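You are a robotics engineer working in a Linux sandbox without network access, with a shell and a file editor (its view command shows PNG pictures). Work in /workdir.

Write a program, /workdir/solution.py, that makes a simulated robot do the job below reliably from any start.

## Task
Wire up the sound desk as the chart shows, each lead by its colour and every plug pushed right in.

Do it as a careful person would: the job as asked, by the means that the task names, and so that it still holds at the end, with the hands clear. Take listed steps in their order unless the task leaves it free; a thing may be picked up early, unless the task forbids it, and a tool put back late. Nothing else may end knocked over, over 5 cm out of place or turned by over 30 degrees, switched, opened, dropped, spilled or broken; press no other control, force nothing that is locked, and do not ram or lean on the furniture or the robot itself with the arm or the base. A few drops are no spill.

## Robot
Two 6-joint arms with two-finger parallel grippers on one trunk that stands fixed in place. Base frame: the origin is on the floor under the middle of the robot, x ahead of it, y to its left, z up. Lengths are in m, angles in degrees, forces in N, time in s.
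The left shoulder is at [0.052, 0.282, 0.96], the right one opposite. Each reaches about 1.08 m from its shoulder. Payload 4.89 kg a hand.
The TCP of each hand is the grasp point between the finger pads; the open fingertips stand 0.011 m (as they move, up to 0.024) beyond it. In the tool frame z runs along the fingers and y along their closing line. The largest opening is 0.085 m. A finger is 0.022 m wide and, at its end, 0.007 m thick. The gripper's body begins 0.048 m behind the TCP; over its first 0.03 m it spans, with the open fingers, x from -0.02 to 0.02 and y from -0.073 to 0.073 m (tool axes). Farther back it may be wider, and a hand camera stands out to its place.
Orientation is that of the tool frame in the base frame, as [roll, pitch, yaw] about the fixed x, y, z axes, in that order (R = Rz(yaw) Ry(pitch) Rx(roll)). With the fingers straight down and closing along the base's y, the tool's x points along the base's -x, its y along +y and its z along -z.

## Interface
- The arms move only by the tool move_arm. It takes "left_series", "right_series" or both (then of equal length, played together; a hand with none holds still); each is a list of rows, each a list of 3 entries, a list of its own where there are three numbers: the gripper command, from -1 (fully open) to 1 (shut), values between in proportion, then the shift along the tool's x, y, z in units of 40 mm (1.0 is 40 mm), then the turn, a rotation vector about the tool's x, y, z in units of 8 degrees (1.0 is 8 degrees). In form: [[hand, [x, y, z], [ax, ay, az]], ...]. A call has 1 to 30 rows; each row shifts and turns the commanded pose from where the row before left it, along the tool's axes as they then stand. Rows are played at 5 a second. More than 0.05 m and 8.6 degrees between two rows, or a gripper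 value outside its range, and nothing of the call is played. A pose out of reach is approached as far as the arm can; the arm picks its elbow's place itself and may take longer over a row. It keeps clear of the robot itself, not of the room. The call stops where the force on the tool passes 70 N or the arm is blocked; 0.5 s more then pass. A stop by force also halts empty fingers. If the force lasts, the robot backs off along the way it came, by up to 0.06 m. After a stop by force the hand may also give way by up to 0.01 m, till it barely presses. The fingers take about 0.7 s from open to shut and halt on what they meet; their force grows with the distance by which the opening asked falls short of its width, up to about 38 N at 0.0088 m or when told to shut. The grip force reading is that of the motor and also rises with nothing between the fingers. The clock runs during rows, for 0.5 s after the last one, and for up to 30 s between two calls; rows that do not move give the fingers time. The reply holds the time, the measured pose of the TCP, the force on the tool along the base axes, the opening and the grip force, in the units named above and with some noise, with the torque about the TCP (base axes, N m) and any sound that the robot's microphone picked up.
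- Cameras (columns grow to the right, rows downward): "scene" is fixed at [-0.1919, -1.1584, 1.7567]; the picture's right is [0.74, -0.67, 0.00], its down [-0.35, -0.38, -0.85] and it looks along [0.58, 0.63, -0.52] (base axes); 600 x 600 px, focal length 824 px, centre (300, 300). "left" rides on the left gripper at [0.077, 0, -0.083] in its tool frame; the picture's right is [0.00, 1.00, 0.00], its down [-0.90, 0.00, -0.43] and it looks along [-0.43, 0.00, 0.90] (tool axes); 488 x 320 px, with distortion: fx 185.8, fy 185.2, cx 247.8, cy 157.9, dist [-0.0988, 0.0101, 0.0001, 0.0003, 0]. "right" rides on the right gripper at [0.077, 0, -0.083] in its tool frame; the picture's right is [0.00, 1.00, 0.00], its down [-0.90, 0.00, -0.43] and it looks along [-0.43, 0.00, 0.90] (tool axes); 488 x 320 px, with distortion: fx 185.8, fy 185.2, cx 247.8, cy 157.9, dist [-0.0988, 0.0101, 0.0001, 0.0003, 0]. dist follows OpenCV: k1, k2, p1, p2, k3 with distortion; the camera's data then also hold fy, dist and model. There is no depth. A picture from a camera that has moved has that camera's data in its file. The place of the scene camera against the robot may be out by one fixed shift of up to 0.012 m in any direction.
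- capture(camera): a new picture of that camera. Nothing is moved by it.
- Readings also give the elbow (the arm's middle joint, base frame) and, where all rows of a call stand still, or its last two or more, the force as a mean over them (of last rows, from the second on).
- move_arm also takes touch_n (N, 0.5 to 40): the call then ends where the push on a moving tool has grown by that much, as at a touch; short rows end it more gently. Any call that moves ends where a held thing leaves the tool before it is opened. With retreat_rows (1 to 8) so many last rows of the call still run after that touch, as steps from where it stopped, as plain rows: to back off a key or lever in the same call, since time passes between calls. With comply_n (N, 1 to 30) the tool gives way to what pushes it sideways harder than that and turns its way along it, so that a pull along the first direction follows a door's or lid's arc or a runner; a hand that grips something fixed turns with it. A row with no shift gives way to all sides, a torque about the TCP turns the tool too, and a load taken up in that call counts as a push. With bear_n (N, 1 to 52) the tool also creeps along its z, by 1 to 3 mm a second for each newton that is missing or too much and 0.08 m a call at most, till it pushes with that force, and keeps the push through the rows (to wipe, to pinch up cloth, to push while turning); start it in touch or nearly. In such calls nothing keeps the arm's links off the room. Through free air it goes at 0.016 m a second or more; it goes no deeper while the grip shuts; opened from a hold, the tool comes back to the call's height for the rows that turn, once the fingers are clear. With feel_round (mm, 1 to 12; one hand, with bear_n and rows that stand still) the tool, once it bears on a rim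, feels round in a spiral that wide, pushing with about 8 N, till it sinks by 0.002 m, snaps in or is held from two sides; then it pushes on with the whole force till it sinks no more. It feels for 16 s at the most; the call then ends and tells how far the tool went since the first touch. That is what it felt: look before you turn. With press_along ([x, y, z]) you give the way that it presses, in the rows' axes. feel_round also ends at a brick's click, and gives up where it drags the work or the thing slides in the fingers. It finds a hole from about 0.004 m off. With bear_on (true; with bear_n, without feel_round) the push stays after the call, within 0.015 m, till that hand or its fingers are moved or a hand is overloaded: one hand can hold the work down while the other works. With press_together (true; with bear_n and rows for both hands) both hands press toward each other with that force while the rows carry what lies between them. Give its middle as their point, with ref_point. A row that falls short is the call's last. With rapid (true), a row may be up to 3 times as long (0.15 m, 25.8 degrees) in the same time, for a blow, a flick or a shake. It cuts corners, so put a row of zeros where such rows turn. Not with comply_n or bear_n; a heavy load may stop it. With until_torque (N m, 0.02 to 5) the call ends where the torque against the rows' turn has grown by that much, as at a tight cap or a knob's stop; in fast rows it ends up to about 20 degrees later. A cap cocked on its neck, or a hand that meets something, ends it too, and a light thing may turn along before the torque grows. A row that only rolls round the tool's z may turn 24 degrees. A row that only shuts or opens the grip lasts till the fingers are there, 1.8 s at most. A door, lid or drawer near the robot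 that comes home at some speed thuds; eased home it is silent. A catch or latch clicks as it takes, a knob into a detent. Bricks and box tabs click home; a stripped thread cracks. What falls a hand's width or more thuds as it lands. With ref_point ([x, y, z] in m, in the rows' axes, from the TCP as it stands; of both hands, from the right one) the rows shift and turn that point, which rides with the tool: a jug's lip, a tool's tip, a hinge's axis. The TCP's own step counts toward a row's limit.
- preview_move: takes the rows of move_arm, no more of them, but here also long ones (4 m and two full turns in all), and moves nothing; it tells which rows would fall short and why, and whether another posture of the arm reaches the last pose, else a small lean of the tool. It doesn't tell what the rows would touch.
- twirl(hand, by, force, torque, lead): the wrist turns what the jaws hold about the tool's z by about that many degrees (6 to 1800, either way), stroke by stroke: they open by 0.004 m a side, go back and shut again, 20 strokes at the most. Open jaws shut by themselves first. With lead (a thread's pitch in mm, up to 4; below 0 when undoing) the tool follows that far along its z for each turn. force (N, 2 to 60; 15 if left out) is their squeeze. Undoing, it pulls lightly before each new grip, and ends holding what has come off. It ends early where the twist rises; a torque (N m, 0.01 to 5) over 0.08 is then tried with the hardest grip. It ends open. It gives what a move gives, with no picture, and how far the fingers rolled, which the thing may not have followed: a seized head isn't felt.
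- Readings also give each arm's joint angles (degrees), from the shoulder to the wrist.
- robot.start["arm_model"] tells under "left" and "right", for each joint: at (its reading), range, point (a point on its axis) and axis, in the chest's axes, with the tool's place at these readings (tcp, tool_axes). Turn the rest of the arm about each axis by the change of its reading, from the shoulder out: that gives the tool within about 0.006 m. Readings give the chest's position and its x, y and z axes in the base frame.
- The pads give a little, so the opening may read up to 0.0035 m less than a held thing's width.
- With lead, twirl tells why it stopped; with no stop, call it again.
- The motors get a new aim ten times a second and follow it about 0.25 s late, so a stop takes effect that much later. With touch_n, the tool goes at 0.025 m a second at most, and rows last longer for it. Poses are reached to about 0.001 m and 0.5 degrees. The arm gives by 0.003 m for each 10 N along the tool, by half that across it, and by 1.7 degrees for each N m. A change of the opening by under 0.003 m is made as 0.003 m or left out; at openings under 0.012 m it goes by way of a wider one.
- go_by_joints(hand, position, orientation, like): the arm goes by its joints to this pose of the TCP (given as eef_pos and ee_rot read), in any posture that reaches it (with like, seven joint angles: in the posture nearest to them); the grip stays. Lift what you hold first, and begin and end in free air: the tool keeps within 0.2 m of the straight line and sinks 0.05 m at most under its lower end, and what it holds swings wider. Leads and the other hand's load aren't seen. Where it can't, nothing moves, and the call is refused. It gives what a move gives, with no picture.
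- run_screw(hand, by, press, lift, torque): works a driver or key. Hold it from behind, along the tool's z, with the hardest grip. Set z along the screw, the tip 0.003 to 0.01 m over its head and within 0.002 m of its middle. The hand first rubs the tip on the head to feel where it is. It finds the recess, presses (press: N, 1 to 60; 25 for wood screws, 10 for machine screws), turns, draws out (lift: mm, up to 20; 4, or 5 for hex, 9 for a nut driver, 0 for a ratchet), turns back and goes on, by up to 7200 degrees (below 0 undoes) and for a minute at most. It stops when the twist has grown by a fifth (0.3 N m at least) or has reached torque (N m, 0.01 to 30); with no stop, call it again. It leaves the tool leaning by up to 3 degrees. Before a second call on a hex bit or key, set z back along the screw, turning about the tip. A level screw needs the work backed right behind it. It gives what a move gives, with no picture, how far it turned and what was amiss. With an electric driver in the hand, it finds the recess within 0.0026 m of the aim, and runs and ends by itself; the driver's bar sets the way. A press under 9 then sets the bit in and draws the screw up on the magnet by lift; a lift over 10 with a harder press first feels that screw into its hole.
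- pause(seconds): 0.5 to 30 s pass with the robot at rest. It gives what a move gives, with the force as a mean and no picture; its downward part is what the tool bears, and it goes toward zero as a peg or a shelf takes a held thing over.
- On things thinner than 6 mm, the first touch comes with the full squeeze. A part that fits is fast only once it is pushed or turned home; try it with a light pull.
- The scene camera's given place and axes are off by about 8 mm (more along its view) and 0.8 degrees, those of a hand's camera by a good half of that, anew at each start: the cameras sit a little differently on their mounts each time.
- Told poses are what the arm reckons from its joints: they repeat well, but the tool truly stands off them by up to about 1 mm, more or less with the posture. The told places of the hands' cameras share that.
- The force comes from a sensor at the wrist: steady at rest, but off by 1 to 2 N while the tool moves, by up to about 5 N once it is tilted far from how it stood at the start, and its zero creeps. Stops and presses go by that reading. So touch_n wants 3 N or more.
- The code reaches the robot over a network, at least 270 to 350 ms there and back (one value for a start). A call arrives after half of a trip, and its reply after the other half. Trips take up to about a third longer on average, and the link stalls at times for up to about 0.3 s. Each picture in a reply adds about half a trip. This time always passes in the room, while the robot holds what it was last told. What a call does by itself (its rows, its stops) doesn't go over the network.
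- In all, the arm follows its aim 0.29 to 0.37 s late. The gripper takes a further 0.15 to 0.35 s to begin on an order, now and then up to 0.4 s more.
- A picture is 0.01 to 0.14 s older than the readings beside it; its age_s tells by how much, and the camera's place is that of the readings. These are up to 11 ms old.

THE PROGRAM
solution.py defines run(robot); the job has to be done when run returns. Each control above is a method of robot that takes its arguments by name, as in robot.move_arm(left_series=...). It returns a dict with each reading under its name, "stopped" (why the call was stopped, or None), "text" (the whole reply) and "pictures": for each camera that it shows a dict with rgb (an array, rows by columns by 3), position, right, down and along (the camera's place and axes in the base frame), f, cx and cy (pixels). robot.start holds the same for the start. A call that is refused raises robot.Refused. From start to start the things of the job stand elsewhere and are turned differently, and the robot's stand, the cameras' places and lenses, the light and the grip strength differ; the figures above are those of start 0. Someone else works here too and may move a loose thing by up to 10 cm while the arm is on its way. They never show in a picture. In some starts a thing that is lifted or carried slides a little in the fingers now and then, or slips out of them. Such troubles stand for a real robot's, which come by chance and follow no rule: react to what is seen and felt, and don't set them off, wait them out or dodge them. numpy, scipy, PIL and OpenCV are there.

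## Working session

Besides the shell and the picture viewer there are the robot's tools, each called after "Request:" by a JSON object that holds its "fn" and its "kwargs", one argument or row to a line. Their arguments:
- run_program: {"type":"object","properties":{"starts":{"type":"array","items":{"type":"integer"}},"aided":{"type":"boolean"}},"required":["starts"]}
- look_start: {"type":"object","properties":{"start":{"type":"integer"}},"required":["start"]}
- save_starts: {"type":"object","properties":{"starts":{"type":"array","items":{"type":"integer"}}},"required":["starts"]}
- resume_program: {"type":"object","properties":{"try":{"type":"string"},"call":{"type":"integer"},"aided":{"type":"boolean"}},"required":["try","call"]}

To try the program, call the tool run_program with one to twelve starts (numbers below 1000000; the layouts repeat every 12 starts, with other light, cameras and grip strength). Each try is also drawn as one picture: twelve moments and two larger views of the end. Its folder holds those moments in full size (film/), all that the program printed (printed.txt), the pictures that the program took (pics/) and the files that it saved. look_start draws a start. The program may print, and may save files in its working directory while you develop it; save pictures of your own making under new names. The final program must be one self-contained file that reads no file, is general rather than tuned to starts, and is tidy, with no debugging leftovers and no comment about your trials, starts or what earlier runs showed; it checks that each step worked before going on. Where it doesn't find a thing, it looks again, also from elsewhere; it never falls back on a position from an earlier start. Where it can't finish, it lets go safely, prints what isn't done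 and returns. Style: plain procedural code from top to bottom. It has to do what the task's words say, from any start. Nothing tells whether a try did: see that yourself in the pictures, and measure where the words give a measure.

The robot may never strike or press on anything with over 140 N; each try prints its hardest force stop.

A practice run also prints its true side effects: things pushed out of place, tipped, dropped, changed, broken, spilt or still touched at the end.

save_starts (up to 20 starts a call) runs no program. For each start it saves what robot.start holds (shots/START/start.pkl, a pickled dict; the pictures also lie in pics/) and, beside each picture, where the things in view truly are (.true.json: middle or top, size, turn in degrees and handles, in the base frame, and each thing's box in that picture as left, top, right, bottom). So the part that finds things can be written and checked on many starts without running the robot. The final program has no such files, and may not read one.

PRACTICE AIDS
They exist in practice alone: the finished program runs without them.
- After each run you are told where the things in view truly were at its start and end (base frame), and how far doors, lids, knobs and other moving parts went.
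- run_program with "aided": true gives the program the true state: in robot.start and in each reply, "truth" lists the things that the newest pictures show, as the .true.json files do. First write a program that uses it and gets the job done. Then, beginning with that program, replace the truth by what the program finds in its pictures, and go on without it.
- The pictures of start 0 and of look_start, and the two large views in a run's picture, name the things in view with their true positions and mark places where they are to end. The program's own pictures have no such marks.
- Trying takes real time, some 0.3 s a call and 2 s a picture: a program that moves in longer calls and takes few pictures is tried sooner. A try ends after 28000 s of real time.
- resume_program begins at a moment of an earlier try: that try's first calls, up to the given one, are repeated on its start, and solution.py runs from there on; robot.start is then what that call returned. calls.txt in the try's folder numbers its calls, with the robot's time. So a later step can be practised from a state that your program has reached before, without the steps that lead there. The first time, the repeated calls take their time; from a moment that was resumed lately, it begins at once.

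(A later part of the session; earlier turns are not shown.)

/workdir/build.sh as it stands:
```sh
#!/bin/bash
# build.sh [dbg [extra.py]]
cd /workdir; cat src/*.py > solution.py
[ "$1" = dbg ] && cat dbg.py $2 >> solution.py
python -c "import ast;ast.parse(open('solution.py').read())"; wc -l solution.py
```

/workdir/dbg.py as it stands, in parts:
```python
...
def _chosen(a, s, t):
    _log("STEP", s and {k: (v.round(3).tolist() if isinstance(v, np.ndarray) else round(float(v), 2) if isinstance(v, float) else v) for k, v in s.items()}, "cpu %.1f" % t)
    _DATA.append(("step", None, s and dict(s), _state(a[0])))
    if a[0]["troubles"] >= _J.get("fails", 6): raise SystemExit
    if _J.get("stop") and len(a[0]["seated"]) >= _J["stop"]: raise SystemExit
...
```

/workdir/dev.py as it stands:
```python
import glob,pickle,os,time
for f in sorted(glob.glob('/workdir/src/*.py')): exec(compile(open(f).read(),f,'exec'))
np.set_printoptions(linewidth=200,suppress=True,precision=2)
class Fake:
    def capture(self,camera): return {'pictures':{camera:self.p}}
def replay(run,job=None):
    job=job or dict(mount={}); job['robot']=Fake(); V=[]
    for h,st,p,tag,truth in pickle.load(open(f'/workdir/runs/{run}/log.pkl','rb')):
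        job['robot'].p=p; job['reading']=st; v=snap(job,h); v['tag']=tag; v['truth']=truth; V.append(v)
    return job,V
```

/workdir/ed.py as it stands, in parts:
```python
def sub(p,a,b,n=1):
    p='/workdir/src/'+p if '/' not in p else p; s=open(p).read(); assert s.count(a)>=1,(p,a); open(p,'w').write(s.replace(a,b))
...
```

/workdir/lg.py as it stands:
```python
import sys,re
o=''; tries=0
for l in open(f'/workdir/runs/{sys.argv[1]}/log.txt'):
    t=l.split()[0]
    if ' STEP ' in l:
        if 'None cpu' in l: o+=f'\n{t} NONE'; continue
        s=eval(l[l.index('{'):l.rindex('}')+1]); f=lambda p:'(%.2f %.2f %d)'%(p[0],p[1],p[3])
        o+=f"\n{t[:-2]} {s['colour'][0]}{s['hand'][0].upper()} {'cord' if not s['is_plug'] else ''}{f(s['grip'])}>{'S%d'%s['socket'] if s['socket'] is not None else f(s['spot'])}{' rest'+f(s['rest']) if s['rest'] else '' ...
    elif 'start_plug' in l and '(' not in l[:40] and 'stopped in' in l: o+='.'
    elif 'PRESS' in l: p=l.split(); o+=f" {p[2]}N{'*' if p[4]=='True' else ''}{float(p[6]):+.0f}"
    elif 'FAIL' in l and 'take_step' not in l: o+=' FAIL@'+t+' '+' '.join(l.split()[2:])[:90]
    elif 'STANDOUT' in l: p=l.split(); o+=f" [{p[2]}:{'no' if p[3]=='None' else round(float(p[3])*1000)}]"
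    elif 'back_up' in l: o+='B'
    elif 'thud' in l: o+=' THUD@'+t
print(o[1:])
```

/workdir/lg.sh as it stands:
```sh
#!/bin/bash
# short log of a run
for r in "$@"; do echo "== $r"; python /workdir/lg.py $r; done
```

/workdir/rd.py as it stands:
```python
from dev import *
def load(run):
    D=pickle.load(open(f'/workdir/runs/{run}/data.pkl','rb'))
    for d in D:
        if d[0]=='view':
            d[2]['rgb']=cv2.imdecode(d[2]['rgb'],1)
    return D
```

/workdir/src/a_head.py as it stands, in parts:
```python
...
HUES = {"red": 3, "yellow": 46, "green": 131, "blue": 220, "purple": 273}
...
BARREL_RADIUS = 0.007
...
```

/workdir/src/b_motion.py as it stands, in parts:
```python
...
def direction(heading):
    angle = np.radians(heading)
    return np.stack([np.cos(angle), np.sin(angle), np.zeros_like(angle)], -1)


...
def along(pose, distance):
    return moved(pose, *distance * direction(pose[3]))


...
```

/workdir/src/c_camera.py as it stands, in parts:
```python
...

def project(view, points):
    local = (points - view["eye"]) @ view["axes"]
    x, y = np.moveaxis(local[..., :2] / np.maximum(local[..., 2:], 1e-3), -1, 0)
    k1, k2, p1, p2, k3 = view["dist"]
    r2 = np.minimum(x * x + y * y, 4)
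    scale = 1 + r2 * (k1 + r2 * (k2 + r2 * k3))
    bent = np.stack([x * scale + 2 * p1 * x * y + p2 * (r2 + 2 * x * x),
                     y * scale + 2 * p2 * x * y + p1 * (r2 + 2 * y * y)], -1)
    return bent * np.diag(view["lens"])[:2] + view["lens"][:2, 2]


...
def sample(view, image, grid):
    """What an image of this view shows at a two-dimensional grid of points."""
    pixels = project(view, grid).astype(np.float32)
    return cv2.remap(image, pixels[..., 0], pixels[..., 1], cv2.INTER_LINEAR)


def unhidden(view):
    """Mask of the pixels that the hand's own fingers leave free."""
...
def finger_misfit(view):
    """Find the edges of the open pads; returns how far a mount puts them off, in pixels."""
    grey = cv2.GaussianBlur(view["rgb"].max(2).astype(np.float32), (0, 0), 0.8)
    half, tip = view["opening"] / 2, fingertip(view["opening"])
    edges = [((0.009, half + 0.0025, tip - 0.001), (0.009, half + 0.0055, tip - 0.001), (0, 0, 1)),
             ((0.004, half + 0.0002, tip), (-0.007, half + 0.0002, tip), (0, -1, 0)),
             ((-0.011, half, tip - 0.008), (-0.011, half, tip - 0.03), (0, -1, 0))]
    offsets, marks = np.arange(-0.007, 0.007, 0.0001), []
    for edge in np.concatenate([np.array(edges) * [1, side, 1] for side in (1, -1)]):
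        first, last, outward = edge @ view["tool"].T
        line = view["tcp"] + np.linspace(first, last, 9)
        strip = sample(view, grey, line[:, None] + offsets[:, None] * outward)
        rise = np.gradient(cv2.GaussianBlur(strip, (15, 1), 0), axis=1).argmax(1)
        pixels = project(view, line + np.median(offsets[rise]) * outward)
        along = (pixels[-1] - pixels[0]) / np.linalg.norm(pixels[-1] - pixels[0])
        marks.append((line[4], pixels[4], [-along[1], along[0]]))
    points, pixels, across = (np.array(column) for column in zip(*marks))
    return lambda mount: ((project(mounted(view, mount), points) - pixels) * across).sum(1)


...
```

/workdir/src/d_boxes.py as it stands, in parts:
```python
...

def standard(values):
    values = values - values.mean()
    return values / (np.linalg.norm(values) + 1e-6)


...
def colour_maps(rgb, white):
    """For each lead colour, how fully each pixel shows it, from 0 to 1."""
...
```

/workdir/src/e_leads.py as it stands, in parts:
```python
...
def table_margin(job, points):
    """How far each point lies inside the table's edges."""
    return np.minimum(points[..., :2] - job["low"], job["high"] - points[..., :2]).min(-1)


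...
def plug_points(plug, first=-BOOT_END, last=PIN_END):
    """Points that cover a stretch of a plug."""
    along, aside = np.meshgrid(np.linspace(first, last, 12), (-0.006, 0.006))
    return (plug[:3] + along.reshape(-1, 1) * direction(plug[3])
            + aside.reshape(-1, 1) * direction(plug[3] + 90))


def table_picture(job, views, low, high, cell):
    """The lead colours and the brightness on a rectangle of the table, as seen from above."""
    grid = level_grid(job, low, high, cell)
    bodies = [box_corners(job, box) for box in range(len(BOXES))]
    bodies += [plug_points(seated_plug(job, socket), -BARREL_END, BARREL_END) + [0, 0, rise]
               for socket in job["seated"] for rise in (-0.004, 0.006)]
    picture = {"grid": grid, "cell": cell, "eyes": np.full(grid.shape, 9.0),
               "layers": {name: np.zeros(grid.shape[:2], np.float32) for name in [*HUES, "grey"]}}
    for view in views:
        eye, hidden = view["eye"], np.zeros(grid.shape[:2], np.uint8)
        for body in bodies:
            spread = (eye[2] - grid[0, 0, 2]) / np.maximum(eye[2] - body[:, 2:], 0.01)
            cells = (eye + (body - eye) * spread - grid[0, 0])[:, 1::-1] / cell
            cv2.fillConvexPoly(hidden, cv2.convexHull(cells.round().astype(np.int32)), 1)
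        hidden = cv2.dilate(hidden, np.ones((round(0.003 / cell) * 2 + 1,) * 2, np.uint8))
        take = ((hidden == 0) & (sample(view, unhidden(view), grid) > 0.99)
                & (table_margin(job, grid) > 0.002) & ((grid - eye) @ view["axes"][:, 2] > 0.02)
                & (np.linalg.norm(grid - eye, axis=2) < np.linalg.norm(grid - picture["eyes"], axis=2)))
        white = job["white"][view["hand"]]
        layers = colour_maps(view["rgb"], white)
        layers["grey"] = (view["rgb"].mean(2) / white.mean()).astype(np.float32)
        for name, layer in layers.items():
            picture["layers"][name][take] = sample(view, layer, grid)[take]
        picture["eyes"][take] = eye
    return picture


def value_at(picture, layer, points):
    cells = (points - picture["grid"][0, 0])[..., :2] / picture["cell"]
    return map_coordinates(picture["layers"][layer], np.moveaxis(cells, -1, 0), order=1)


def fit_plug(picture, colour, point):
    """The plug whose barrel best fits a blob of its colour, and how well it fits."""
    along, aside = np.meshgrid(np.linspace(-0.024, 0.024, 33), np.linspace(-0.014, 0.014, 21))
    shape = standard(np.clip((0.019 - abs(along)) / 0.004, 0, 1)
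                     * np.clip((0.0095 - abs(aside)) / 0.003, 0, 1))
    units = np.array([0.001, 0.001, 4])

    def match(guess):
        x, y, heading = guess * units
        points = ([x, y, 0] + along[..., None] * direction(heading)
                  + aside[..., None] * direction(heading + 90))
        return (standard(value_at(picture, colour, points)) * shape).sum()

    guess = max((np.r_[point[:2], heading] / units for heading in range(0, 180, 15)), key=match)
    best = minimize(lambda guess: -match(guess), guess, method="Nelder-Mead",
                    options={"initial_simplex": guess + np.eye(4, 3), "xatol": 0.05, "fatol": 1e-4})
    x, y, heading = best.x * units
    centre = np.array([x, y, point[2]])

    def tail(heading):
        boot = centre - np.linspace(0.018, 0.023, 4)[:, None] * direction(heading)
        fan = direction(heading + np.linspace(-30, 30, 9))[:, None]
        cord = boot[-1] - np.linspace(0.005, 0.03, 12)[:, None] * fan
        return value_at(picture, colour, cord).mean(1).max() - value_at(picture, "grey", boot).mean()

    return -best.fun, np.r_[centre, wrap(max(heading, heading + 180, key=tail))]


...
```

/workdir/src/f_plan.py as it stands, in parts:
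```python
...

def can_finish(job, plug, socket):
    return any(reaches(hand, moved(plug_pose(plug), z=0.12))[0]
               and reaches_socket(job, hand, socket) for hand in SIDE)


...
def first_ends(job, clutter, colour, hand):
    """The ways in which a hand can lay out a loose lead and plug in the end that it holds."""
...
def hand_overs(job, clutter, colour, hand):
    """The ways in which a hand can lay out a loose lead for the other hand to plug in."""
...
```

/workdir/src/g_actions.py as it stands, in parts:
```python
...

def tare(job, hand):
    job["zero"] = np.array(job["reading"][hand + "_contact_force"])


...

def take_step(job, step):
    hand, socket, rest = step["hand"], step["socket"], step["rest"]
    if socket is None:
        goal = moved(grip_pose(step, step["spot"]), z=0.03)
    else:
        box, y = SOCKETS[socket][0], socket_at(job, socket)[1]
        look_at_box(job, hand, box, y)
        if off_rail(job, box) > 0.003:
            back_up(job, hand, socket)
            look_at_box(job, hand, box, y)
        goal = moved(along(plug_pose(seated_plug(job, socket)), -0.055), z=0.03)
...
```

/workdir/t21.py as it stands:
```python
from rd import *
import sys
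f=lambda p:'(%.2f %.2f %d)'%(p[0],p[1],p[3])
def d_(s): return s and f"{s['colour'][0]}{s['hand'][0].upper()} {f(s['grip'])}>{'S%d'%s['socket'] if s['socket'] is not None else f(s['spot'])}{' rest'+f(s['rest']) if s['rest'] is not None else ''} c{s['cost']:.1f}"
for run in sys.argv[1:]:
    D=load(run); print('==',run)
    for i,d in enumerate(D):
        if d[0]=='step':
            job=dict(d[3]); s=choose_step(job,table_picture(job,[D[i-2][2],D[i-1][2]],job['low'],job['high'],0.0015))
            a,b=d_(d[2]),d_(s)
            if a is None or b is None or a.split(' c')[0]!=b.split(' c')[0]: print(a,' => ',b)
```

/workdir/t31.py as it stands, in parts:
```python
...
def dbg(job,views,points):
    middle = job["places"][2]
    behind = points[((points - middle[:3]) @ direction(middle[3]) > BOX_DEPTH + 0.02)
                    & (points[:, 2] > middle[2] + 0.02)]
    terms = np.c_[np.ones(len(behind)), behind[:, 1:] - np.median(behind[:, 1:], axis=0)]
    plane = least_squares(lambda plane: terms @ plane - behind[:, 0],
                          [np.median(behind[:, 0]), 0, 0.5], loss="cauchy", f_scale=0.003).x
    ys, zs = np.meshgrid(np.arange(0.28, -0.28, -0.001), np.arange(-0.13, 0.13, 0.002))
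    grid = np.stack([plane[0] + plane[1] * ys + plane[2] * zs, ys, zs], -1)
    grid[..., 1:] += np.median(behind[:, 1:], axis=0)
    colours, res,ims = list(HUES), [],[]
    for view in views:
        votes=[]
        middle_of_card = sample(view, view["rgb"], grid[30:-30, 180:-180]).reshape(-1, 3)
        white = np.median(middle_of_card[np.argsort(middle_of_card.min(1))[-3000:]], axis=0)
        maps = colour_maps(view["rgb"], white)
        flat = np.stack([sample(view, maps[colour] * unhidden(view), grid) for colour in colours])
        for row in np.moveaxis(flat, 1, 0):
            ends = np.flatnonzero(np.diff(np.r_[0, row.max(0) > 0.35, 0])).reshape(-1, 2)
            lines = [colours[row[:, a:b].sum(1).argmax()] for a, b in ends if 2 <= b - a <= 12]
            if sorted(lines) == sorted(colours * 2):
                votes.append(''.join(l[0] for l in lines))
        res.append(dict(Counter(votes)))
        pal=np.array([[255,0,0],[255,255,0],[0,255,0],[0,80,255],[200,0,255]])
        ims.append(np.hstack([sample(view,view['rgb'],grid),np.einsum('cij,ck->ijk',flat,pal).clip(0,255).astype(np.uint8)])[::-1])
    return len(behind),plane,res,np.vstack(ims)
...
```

Request:
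{"fn": "run_program", "kwargs": {
  "starts": [39,42,47,38,45,46],
  "aided": true
}}

```text
start 39: the program ran to its end; ended at 1218 s after 623 calls; force stops 0; side effects: sound blue lead a on the floor; sound blue lead b on the floor; picture: runs/024_start39/film.png
truly, at the start (base frame, m): yellow lead middle [0.838, -0.174, 0.743]; yellow plug middle [0.789, 0.013, 0.747], turned 15.0 degrees; yellow plug middle [0.884, -0.361, 0.747], turned -166.0 degrees; green lead middle [0.641, 0.235, 0.743]; green plug middle [0.649, 0.428, 0.747], turned 1.0 degrees; green plug middle [0.634, 0.042, 0.747], turned 137.0 degrees; blue lead middle [0.825, 0.33, 0.743]; blue plug middle [0.849, 0.521, 0.747], turned 173.0 degrees; blue plug middle [0.803, 0.138, 0.747], turned -6.0 degrees; red lead middle [0.76, -0.195, 0.743]; red plug middle [0.706, -0.01, 0.747], turned 17.0 degrees; red plug middle [0.812, -0.381, 0.747], turned -165.0 degrees; purple lead middle [0.766, 0.353, 0.743]; purple plug middle [0.775, 0.546, 0.747], turned -2.0 degrees; purple plug middle [0.756, 0.161, 0.747], turned 177.0 degrees; wireless receiver middle [0.92, 0.33, 0.802], turned -90.0 degrees
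truly, at the end (base frame, m): yellow lead middle [0.757, 0.261, 0.761]; yellow plug middle [0.861, 0.182, 0.774], turned 91.0 degrees; yellow plug middle [0.861, 0.33, 0.774], turned 87.0 degrees; green lead middle [0.756, 0.187, 0.757]; green plug middle [0.861, 0.252, 0.774], turned -91.0 degrees; green plug middle [0.861, 0.14, 0.774], turned 102.0 degrees; red lead middle [0.755, 0.012, 0.757]; red plug middle [0.861, -0.047, 0.774], turned 90.0 degrees; red plug middle [0.861, 0.056, 0.774], turned -113.0 degrees; purple lead middle [0.753, -0.13, 0.76]; purple plug middle [0.861, -0.089, 0.774], turned -90.0 degrees; purple plug middle [0.861, -0.171, 0.774], turned -89.0 degrees; studio speaker middle [0.921, -0.171, 0.808], turned -90.0 degrees; wireless receiver middle [0.921, 0.33, 0.802], turned -90.0 degrees; audio recorder middle [0.921, -0.047, 0.778], turned -90.0 degrees; jingle player middle [0.921, 0.252, 0.774], turned -90.0 degrees
Setback: test drop in hoist
! 469.0 hoist heard: thud 
Setback: test drop in hoist
! 509.7 hoist heard: thud 
! 511.3 hoist heard: thud, thud 
Setback: test drop in hoist
! 635.3 lay_out heard: thud 
Setback: test drop in lay_out
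! 671.0 hoist heard: thud 
Setback: test drop in hoist
Setback: test drop in hoist
Setback: no loose lead is seen that can be gripped
Setback: no loose lead is seen that can be gripped
Setback: no loose lead is seen that can be gripped
Setback: no loose lead is seen that can be gripped
Setback: no loose lead is seen that can be gripped
Setback: no loose lead is seen that can be gripped
Setback: no loose lead is seen that can be gripped
Setback: no loose lead is seen that can be gripped
Setback: no loose lead is seen that can be gripped
Setback: no loose lead is seen that can be gripped
Setback: no loose lead is seen that can be gripped
Setback: no loose lead is seen that can be gripped
Setback: no loose lead is seen that can be gripped
Setback: no loose lead is seen that can be gripped
Setback: no loose lead is seen that can be gripped
Setback: no loose lead is seen that can be gripped
Setback: no loose lead is seen that can be gripped
Setback: no loose lead is seen that can be gripped
seated 8 steps 35 clock 1216.3

start 42: the program ran to its end; ended at 1377 s after 675 calls; force stops 0; side effects: none; picture: runs/024_start42/film.png
truly, at the start (base frame, m): yellow lead middle [0.686, -0.129, 0.743]; yellow plug middle [0.721, 0.055, 0.747], turned -23.0 degrees; yellow plug middle [0.703, -0.32, 0.747], turned -172.0 degrees; green lead middle [0.655, 0.143, 0.743]; green plug middle [0.673, 0.335, 0.747], turned -1.0 degrees; green plug middle [0.638, -0.05, 0.747], turned 169.0 degrees; blue lead middle [0.829, 0.222, 0.743]; blue plug middle [0.827, 0.415, 0.747], turned -179.0 degrees; blue plug middle [0.834, 0.029, 0.747], turned 2.0 degrees; red lead middle [0.737, -0.23, 0.743]; red plug middle [0.725, -0.038, 0.747], turned 3.0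 degrees; red plug middle [0.746, -0.423, 0.747], turned -178.0 degrees; purple lead middle [0.766, 0.171, 0.743]; purple plug middle [0.744, 0.362, 0.747], turned 7.0 degrees; purple plug middle [0.787, -0.022, 0.747], turned -174.0 degrees
truly, at the end (base frame, m): yellow lead middle [0.758, 0.162, 0.76]; yellow plug middle [0.861, 0.082, 0.774], turned -66.0 degrees; yellow plug middle [0.861, 0.23, 0.774], turned 89.0 degrees; green lead middle [0.756, 0.086, 0.758]; green plug middle [0.861, 0.152, 0.774], turned -90.0 degrees; green plug middle [0.861, 0.04, 0.774], turned 95.0 degrees; blue lead middle [0.754, -0.064, 0.761]; blue plug middle [0.861, -0.105, 0.774], turned 88.0 degrees; blue plug middle [0.861, -0.002, 0.774], turned 89.0 degrees; red lead middle [0.754, -0.101, 0.762]; red plug middle [0.861, -0.147, 0.774], turned -98.0 degrees; red plug middle [0.861, -0.044, 0.774], turned -90.0 degrees; purple lead middle [0.753, -0.237, 0.758]; purple plug middle [0.861, -0.189, 0.774], turned 89.0 degrees; purple plug middle [0.86, -0.267, 0.774], turned -86.0 degrees
Setback: test drop in take_step
Setback: test drop in take_step
! 366.3 lay_out heard: thud, thud 
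Setback: test drop in lay_out
Setback: test drop in start_plug
Setback: test drop in take_step
! 1350.8 push_home  stopped in row 1 (right hand): the held thing left the tool; the commanded pose is now the measured one
All plugs are in.
seated 10 steps 17 clock 1376.6

start 47: the program ran to its end; ended at 1399 s after 682 calls; force stops 0; side effects: none; picture: runs/024_start47/film.png
truly, at the start (base frame, m): yellow lead middle [0.786, -0.394, 0.743]; yellow plug middle [0.77, -0.201, 0.747], turned 5.0 degrees; yellow plug middle [0.8, -0.586, 0.747], turned -176.0 degrees; green lead middle [0.657, 0.041, 0.743]; green plug middle [0.699, 0.229, 0.747], turned -9.0 degrees; green plug middle [0.615, -0.147, 0.747], turned 127.0 degrees; blue lead middle [0.804, 0.038, 0.743]; blue plug middle [0.802, 0.231, 0.747], turned -180.0 degrees; blue plug middle [0.808, -0.155, 0.747], turned 1.0 degrees; red lead middle [0.701, -0.278, 0.743]; red plug middle [0.71, -0.085, 0.747], turned -2.0 degrees; red plug middle [0.691, -0.47, 0.747], turned 177.0 degrees; purple lead middle [0.764, 0.157, 0.743]; purple plug middle [0.773, 0.349, 0.747], turned -2.0 degrees; purple plug middle [0.753, -0.036, 0.747], turned 176.0 degrees; wireless receiver middle [0.899, 0.135, 0.802], turned -88.0 degrees
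truly, at the end (base frame, m): yellow lead middle [0.758, 0.064, 0.76]; yellow plug middle [0.861, 0.134, 0.774], turned -90.0 degrees; yellow plug middle [0.861, -0.018, 0.774], turned -92.0 degrees; green lead middle [0.756, -0.014, 0.757]; green plug middle [0.861, 0.052, 0.774], turned -90.0 degrees; green plug middle [0.861, -0.06, 0.774], turned 94.0 degrees; blue lead middle [0.755, -0.161, 0.759]; blue plug middle [0.861, -0.102, 0.774], turned -71.0 degrees; blue plug middle [0.861, -0.205, 0.774], turned 90.0 degrees; red lead middle [0.756, -0.191, 0.757]; red plug middle [0.861, -0.247, 0.774], turned 89.0 degrees; red plug middle [0.861, -0.144, 0.774], turned -92.0 degrees; purple lead middle [0.754, -0.332, 0.758]; purple plug middle [0.861, -0.363, 0.774], turned 127.0 degrees; purple plug middle [0.861, -0.289, 0.774], turned -91.0 degrees; studio speaker middle [0.921, -0.363, 0.808], turned -90.0 degrees
Setback: test drop in take_step
! 300.7 hoist heard: thud 
Setback: test drop in hoist
! 355.0 lay_out heard: thud 
Setback: test drop in lay_out
! 407.1 lay_out heard: thud 
Setback: test drop in lay_out
Setback: test drop in hoist
! 497.6 lay_out heard: thud 
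Setback: test drop in lay_out
All plugs are in.
seated 10 steps 18 clock 1399.2

start 38: the program ran to its end; ended at 1385 s after 722 calls; force stops 0; side effects: none; picture: runs/024_start38/film.png
truly, at the start (base frame, m): yellow lead middle [0.856, -0.325, 0.747]; yellow plug middle [0.796, -0.145, 0.747], turned 0.0 degrees; yellow plug middle [0.897, -0.51, 0.747], turned -172.0 degrees; green lead middle [0.721, 0.209, 0.743]; green plug middle [0.724, 0.397, 0.747], turned -170.0 degrees; green plug middle [0.683, 0.022, 0.747], turned -7.0 degrees; blue lead middle [0.841, 0.177, 0.743]; blue plug middle [0.844, 0.37, 0.747], turned 179.0 degrees; blue plug middle [0.84, -0.016, 0.747], turned 0.0 degrees; red lead middle [0.657, -0.234, 0.743]; red plug middle [0.629, -0.042, 0.747], turned 8.0 degrees; red plug middle [0.682, -0.425, 0.747], turned -173.0 degrees; purple lead middle [0.707, 0.21, 0.745]; purple plug middle [0.68, 0.402, 0.747], turned -175.0 degrees; purple plug middle [0.745, 0.021, 0.747], turned 13.0 degrees; studio speaker middle [0.901, -0.265, 0.81], turned -87.0 degrees
truly, at the end (base frame, m): yellow lead middle [0.76, 0.173, 0.758]; yellow plug middle [0.861, 0.246, 0.774], turned -91.0 degrees; yellow plug middle [0.861, 0.082, 0.774], turned -90.0 degrees; green lead middle [0.753, 0.096, 0.762]; green plug middle [0.861, 0.04, 0.774], turned -90.0 degrees; green plug middle [0.855, 0.152, 0.774], turned -90.0 degrees; blue lead middle [0.754, -0.061, 0.76]; blue plug middle [0.861, -0.105, 0.774], turned 89.0 degrees; blue plug middle [0.861, -0.002, 0.774], turned 90.0 degrees; red lead middle [0.754, -0.087, 0.759]; red plug middle [0.861, -0.044, 0.774], turned -88.0 degrees; red plug middle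 [0.861, -0.147, 0.774], turned -90.0 degrees; purple lead middle [0.754, -0.251, 0.757]; purple plug middle [0.858, -0.294, 0.774], turned 98.0 degrees; purple plug middle [0.861, -0.189, 0.774], turned 91.0 degrees
! 311.1 lay_out heard: thud 
Setback: test drop in lay_out
! 362.7 lay_out heard: thud 
Setback: test drop in lay_out
! 424.9 lay_out heard: thud 
Setback: test drop in lay_out
Setback: test drop in take_step
Setback: test drop in take_step
! 758.2 hoist heard: thud, thud 
Setback: test drop in hoist
! 1272.1 press  stopped in row 1 (left hand): the held thing left the tool; the commanded pose is now the measured one
All plugs are in.
seated 10 steps 18 clock 1384.4

start 45: the program ran to its end; ended at 1304 s after 682 calls; force stops 0; side effects: none; picture: runs/024_start45/film.png
truly, at the start (base frame, m): yellow lead middle [0.821, -0.317, 0.743]; yellow plug middle [0.805, -0.124, 0.747], turned 5.0 degrees; yellow plug middle [0.835, -0.509, 0.747], turned -176.0 degrees; green lead middle [0.622, 0.176, 0.743]; green plug middle [0.634, 0.369, 0.747], turned 0.0 degrees; green plug middle [0.61, -0.017, 0.747], turned 136.0 degrees; blue lead middle [0.818, 0.159, 0.743]; blue plug middle [0.822, 0.352, 0.747], turned 178.0 degrees; blue plug middle [0.816, -0.034, 0.747], turned 0.0 degrees; red lead middle [0.738, -0.272, 0.743]; red plug middle [0.71, -0.08, 0.747], turned 9.0 degrees; red plug middle [0.764, -0.463, 0.747], turned -173.0 degrees; purple lead middle [0.841, 0.252, 0.743]; purple plug middle [0.849, 0.445, 0.747], turned -2.0 degrees; purple plug middle [0.833, 0.059, 0.747], turned 177.0 degrees; studio speaker middle [0.92, -0.263, 0.808], turned -90.0 degrees
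truly, at the end (base frame, m): yellow lead middle [0.758, 0.164, 0.762]; yellow plug middle [0.861, 0.082, 0.774], turned -88.0 degrees; yellow plug middle [0.861, 0.234, 0.774], turned 89.0 degrees; green lead middle [0.755, 0.087, 0.758]; green plug middle [0.861, 0.04, 0.774], turned -76.0 degrees; green plug middle [0.861, 0.152, 0.774], turned 90.0 degrees; blue lead middle [0.754, -0.062, 0.759]; blue plug middle [0.861, -0.105, 0.774], turned -90.0 degrees; blue plug middle [0.861, -0.002, 0.774], turned 88.0 degrees; red lead middle [0.755, -0.087, 0.758]; red plug middle [0.861, -0.147, 0.774], turned 90.0 degrees; red plug middle [0.861, -0.044, 0.774], turned -91.0 degrees; purple lead middle [0.753, -0.237, 0.759]; purple plug middle [0.861, -0.189, 0.774], turned -89.0 degrees; purple plug middle [0.861, -0.263, 0.774], turned -89.0 degrees
Setback: test drop in hoist
! 278.9 hoist heard: thud 
Setback: test drop in hoist
! 332.2 lay_out heard: thud 
Setback: test drop in lay_out
! 382.3 lay_out heard: thud 
Setback: test drop in lay_out
! 418.5 hoist heard: thud, thud 
Setback: test drop in hoist
Setback: test drop in hoist
All plugs are in.
seated 10 steps 18 clock 1304.2

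start 46: the program ran to its end; ended at 1210 s after 605 calls; force stops 0; side effects: sound red lead a on the floor; sound red lead b on the floor; picture: runs/024_start46/film.png
truly, at the start (base frame, m): yellow lead middle [0.821, -0.163, 0.743]; yellow plug middle [0.786, 0.027, 0.747], turned 11.0 degrees; yellow plug middle [0.853, -0.353, 0.747], turned -171.0 degrees; green lead middle [0.614, 0.224, 0.743]; green plug middle [0.605, 0.417, 0.747], turned 6.0 degrees; green plug middle [0.623, 0.032, 0.747], turned 142.0 degrees; blue lead middle [0.847, 0.328, 0.743]; blue plug middle [0.892, 0.516, 0.747], turned 167.0 degrees; blue plug middle [0.807, 0.139, 0.747], turned -12.0 degrees; red lead middle [0.685, -0.171, 0.743]; red plug middle [0.707, 0.021, 0.747], turned -6.0 degrees; red plug middle [0.662, -0.362, 0.747], turned 173.0 degrees; purple lead middle [0.79, 0.349, 0.743]; purple plug middle [0.823, 0.539, 0.747], turned -10.0 degrees; purple plug middle [0.754, 0.159, 0.747], turned 169.0 degrees; studio speaker middle [0.92, -0.163, 0.808], turned -90.0 degrees
truly, at the end (base frame, m): yellow lead middle [0.758, 0.263, 0.76]; yellow plug middle [0.861, 0.182, 0.774], turned 73.0 degrees; yellow plug middle [0.861, 0.33, 0.774], turned 91.0 degrees; green lead middle [0.755, 0.187, 0.758]; green plug middle [0.861, 0.252, 0.774], turned -90.0 degrees; green plug middle [0.861, 0.14, 0.774], turned -93.0 degrees; blue lead middle [0.754, 0.038, 0.758]; blue plug middle [0.861, -0.005, 0.774], turned -81.0 degrees; blue plug middle [0.861, 0.098, 0.774], turned 87.0 degrees; red lead middle [0.58, -0.28, 0.003]; red plug middle [0.425, -0.367, 0.007], turned -40.0 degrees; purple lead middle [0.754, -0.133, 0.758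]; purple plug middle [0.861, -0.163, 0.774], turned -90.0 degrees; purple plug middle [0.861, -0.089, 0.774], turned -90.0 degrees; studio speaker middle [0.921, -0.163, 0.808], turned -90.0 degrees; wireless receiver middle [0.921, 0.33, 0.802], turned -90.0 degrees
! 93.8 lay_out heard: thud 
Setback: test drop in lay_out
Setback: test drop in start_plug
! 404.9 lay_out heard: thud 
! 406.6 lay_out heard: thud, thud 
Setback: test drop in lay_out
! 700.0 lay_out heard: thud 
Setback: test drop in lay_out
Setback: test drop in hoist
Setback: test drop in start_plug
Setback: no loose lead is seen that can be gripped
Setback: no loose lead is seen that can be gripped
Setback: no loose lead is seen that can be gripped
Setback: no loose lead is seen that can be gripped
Setback: no loose lead is seen that can be gripped
Setback: no loose lead is seen that can be gripped
Setback: no loose lead is seen that can be gripped
Setback: no loose lead is seen that can be gripped
Setback: no loose lead is seen that can be gripped
Setback: no loose lead is seen that can be gripped
Setback: no loose lead is seen that can be gripped
Setback: no loose lead is seen that can be gripped
Setback: no loose lead is seen that can be gripped
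Setback: no loose lead is seen that can be gripped
Setback: no loose lead is seen that can be gripped
Setback: no loose lead is seen that can be gripped
Setback: no loose lead is seen that can be gripped
Setback: no loose lead is seen that can be gripped
seated 8 steps 34 clock 1208.7
```

```bash
cd /workdir; ./lg.sh 024_start38 | cut -c1-170 | tail -9; grep -n "BOX" runs/024_start38/log.txt | cut -c1-100 | tail -14; python - <<'E'
from rd import *
D=load('024_start38'); V=[d for d in D if d[0]=='view']
last=None
for d in V:
    t={x['name']:x for x in d[2]['truth'] or []}
    for n in ('jingle player','wireless receiver'):
        if n in t:
            c=np.round(t[n]['centre'],3).tolist()
            if last is None: last={}
            if last.get(n)!=c: print(d[2]['call'],d[1],n,c); last[n]=c
ims=[d[2]['rgb'][::-1,::-1,::-1] for d in (V[-6],V[-4],V[-1],V[-7])]
cv2.imwrite('v/a.png',cv2.resize(np.vstack([np.hstack(ims[:2]),np.hstack(ims[2:])]),None,fx=1.3,fy=1.3))
E
```

```text
641 pR (0.76 -0.38 -40)>S9 c0.2B 20N+4B. 8N+7 11N+2 17N*-2
726 gL (0.69 0.03 -101)>S3 rest(0.69 0.32 120) c9.0 FAIL@756.2 drop hoist [ 0.74 0.04 1.16 0.21 50. 0.26] THUD@758.2 FAIL@761.7 hoist test drop in hoist
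764 gL (0.67 0.07 45)>S3 rest(0.69 0.32 120) c0.9. 10N-0 12N-1 17N*-0
860 gL (0.68 0.24 63)>S1 c0.0.. 8N-0 11N-1 17N*-1
929 bL (0.84 0.36 88)>S6 rest(0.67 0.16 125) c11.5. 11N+0 12N+0 17N*-1
1026 bL (0.65 0.15 95)>S4 c0.1. 11N-1 13N-1 16N*-0
1097 yR (0.90 -0.50 -83)>(0.65 0.00 90) rest(0.65 -0.38 -90) c12.3
1153 yL (0.65 0.00 75)>S2 rest(0.69 0.36 120) c0.7.. 8N-0 12N-1 17N*+1
1251 yL (0.69 0.34 71)>S0 c0.1B 19N+2B. 8N+0 12N-1 20N*-2 [0:0] [1:-1] [2:0] [3:1] [4:1] [5:2] [6:1] [7:0] [8:0] [9:no] [9:0] 17N+1
268: 559.8 BOX 4 [ 865.674 -270.794  778.737    1.141    0.567] cpu 0.7
289: 594.7 BOX 4 [ 864.448 -270.519  779.4      0.858    0.543] cpu 0.7
305: 611.2 BOX 4 [ 866.406 -270.796  778.251    0.791    0.419] cpu 0.9
326: 649.2 BOX 4 [ 864.585 -270.765  779.519    1.289    0.546] cpu 0.5
342: 665.6 BOX 4 [ 864.648 -270.965  779.268    0.879    0.517] cpu 0.6
391: 733.9 BOX 2 [866.456  18.957 774.299   0.408   0.321] cpu 1.1
412: 772.8 BOX 2 [865.993  18.927 774.516   0.04    0.386] cpu 1.5
463: 868.0 BOX 1 [865.665 152.75  774.428   0.592   0.762] cpu 0.7
509: 937.4 BOX 3 [ 866.642 -146.522  775.089    1.232    0.36 ] cpu 0.9
560:1034.1 BOX 2 [866.468  19.125 774.914   0.177   0.11 ] cpu 1.0
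624:1160.6 BOX 2 [866.905  19.114 774.458  -0.118  -0.078] cpu 1.2
675:1258.7 BOX 0 [860.478 237.052 774.652   6.104   0.19 ] cpu 0.8
692:1277.8 BOX 0 [864.09  242.477 775.239   2.758   0.212] cpu 0.9
754:1361.2 BOX 4 [ 863.961 -293.754  773.141    7.73     0.165] cpu 1.2
5 survey wireless receiver [0.915, 0.242, 0.802]
440 look_at_box jingle player [0.92, 0.152, 0.774]
535 pick_up jingle player [0.916, 0.152, 0.774]
656 look_at_box wireless receiver [0.92, 0.244, 0.802]
```

View /workdir/v/a.png

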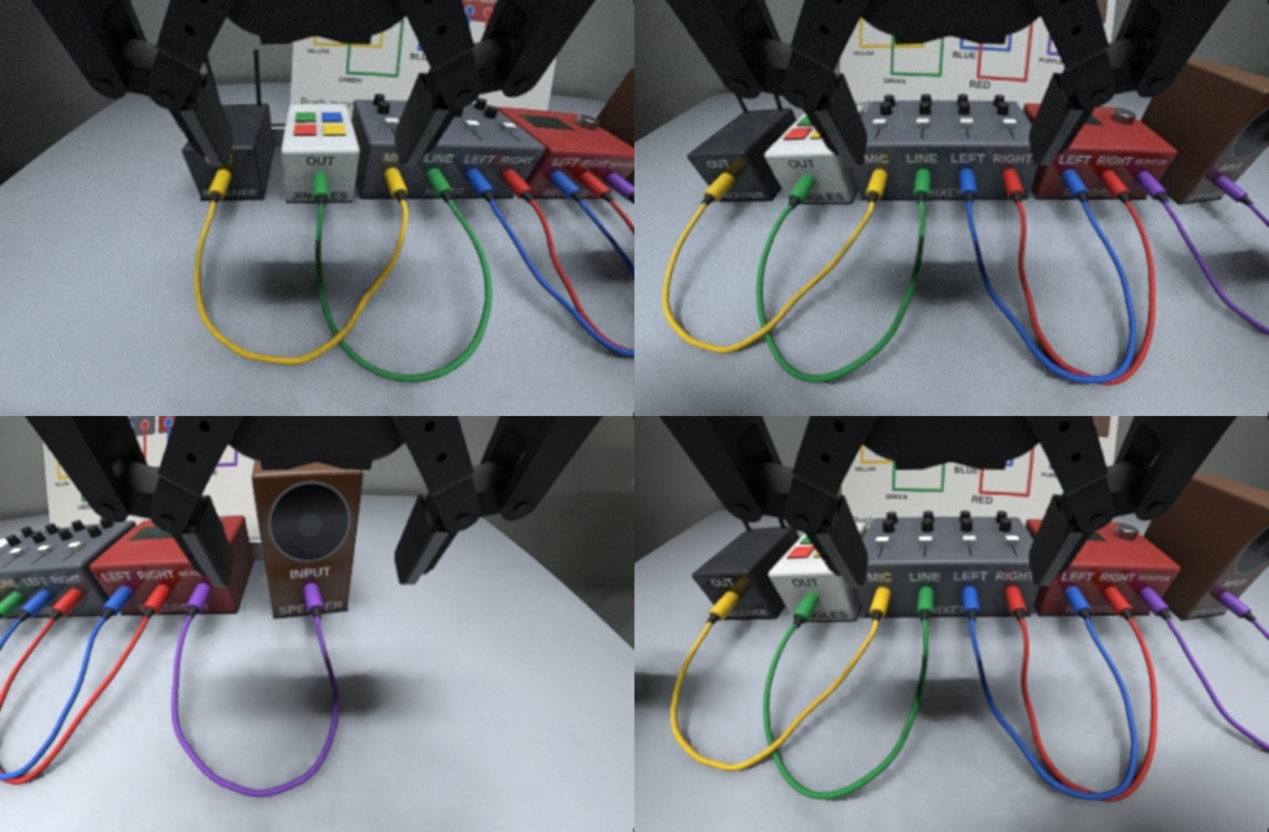

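```bash
cd /workdir && ./build.sh && (python -m pyflakes solution.py 2>&1 | head; awk 'length>100{print FILENAME":"FNR": "length": "$0}' src/*.py; python - <<'E'
import re,ast
s=open('solution.py').read(); t=ast.parse(s)
names=[n.name for n in t.body if isinstance(n,ast.FunctionDef)]+[x.id for n in t.body if isinstance(n,ast.Assign) for x in n.targets]
print([n for n in names if len(re.findall(r'\b'+n+r'\b',s))<2])
top=set(n.name for n in t.body if isinstance(n,ast.FunctionDef))
for f in t.body:
    if isinstance(f,ast.FunctionDef):
        loc={x.id for x in ast.walk(f) if isinstance(x,ast.Name) and isinstance(x.ctx,ast.Store)}|{a.arg for x in ast.walk(f) if isinstance(x,ast.arguments) for a in x.args}
        if loc&top: print('shadow',f.name,loc&top)
        used={x.id for x in ast.walk(f) if isinstance(x,ast.Name) and isinstance(x.ctx,ast.Load)}
        if loc-used-{'_'}: print('unused',f.name,loc-used-{'_'})
print([f.name for f in t.body if isinstance(f,ast.FunctionDef) and not ast.get_docstring(f)])
E
)
```

```text
1287 solution.py
python3.13: No module named pyflakes
src/e_leads.py:70: 104:                 & (np.linalg.norm(grid - eye, axis=2) < np.linalg.norm(grid - picture["eyes"], axis=2)))
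src/e_leads.py:108: 101:         return value_at(picture, colour, cord).mean(1).max() - value_at(picture, "grey", boot).mean()
src/e_leads.py:132: 102:         ahead = points[-1] + np.linspace(0.004, 0.022, 10)[:, None, None] * direction(heading + turns)
src/f_plan.py:87: 101:     return np.r_[seat[:2] + distance * direction(heading)[:2], job["table"] + BARREL_RADIUS, heading]
src/f_plan.py:187: 101:             ways = [*first_ends(job, clutter, colour, hand), *hand_overs(job, clutter, colour, hand)]
[]
shadow finger_misfit {'along'}
unused search_box {'score'}
shadow plug_points {'along'}
shadow fit_plug {'along'}
unused back_up {'short'}
unused start_plug {'short'}
unused work_in {'short'}
['axes_of', 'pose_of', 'direction', 'heading_of', 'wrap', 'moved', 'along', 'partner_of', 'project', 'corners_of', 'socket_at', 'box_corners', 'socket_name', 'standard', 'seated_plug', 'value_at', 'grip_pose', 'reaches_socket', 'grip_opening', 'other_leads', 'can_finish', 'parked', 'holds', 'tare', 'take_step', 'run']
```

```bash
cd /workdir && python - <<'E'
from ed import *
sub('e_leads.py','''        take = ((hidden == 0) & (sample(view, unhidden(view), grid) > 0.99)
                & (table_margin(job, grid) > 0.002) & ((grid - eye) @ view["axes"][:, 2] > 0.02)
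                & (np.linalg.norm(grid - eye, axis=2) < np.linalg.norm(grid - picture["eyes"], axis=2)))
''','''        nearest = np.linalg.norm(grid - eye, axis=2) < np.linalg.norm(grid - eyes, axis=2)
        take = (nearest & (hidden == 0) & (sample(view, unhidden(view), grid) > 0.99)
                & (table_margin(job, grid) > 0.002) & ((grid - eye) @ view["axes"][:, 2] > 0.02))
''')
sub('e_leads.py','''    picture = {"grid": grid, "cell": cell, "eyes": np.full(grid.shape, 9.0),
               "layers": {name: np.zeros(grid.shape[:2], np.float32) for name in [*HUES, "grey"]}}
''','''    eyes = np.full(grid.shape, 9.0)
    layers = {name: np.zeros(grid.shape[:2], np.float32) for name in [*HUES, "grey"]}
''')
sub('e_leads.py','''        layers = colour_maps(view["rgb"], white)
        layers["grey"] = (view["rgb"].mean(2) / white.mean()).astype(np.float32)
        for name, layer in layers.items():
            picture["layers"][name][take] = sample(view, layer, grid)[take]
        picture["eyes"][take] = eye
    return picture
''','''        maps = colour_maps(view["rgb"], white)
        maps["grey"] = (view["rgb"].mean(2) / white.mean()).astype(np.float32)
        for name, layer in layers.items():
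            layer[take] = sample(view, maps[name], grid)[take]
        eyes[take] = eye
    return {"grid": grid, "cell": cell, "eyes": eyes, "layers": layers}
''')
sub('e_leads.py','''        return value_at(picture, colour, cord).mean(1).max() - value_at(picture, "grey", boot).mean()
''','''        brightness = value_at(picture, "grey", boot).mean()
        return value_at(picture, colour, cord).mean(1).max() - brightness
''')
sub('e_leads.py','''    def tail(heading):
''','''    def tail(heading):
        """How well a dark boot and the cord show behind a plug that points this way."""
''')
sub('e_leads.py','''        ahead = points[-1] + np.linspace(0.004, 0.022, 10)[:, None, None] * direction(heading + turns)
''','''        fan = direction(heading + turns)
        ahead = points[-1] + np.linspace(0.004, 0.022, 10)[:, None, None] * fan
''')
sub('e_leads.py','along, aside = np.meshgrid(np.linspace(first','ahead, aside = np.meshgrid(np.linspace(first')
sub('e_leads.py','along.reshape','ahead.reshape')
sub('e_leads.py','along, aside = np.meshgrid(np.linspace(-0.024','ahead, aside = np.meshgrid(np.linspace(-0.024')
sub('e_leads.py','abs(along)','abs(ahead)')
sub('e_leads.py','along[..., None]','ahead[..., None]')
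sub('c_camera.py','''        along = (pixels[-1] - pixels[0]) / np.linalg.norm(pixels[-1] - pixels[0])
        marks.append((line[4], pixels[4], [-along[1], along[0]]))''','''        way = (pixels[-1] - pixels[0]) / np.linalg.norm(pixels[-1] - pixels[0])
        marks.append((line[4], pixels[4], [-way[1], way[0]]))''')
sub('f_plan.py','''    return np.r_[seat[:2] + distance * direction(heading)[:2], job["table"] + BARREL_RADIUS, heading]
''','''    x, y, _ = seat[:3] + distance * direction(heading)
    return np.array([x, y, job["table"] + BARREL_RADIUS, heading])
''')
sub('f_plan.py','''            ways = [*first_ends(job, clutter, colour, hand), *hand_overs(job, clutter, colour, hand)]
''','''            ways = [*first_ends(job, clutter, colour, hand),
                    *hand_overs(job, clutter, colour, hand)]
''')
sub('g_actions.py','def take_step(job, step):\n','def take_step(job, step):\n    """Pick a lead up, and plug the held end in or put it down where the step says."""\n')
sub('g_actions.py','def tare(job, hand):\n','def tare(job, hand):\n    """Take the present force reading as that of a free hand."""\n')
sub('d_boxes.py','def standard(values):\n','def standard(values):\n    """The values with zero mean and unit length, so that products of them are correlations."""\n')
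sub('c_camera.py','def project(view, points):\n','def project(view, points):\n    """The pixels at which a view shows points."""\n')
sub('f_plan.py','def can_finish(job, plug, socket):\n','def can_finish(job, plug, socket):\n    """Whether one and the same hand reaches a lying plug and its socket."""\n')
E
python t21.py 024_start45 | head -5; ./build.sh dbg; awk 'length>100' src/*.py; sed -i 's/_J.get("fails", 6)/_J.get("fails", 12)/' dbg.py; ./build.sh dbg
```

```text
== 024_start45
1360 solution.py
1360 solution.py
```

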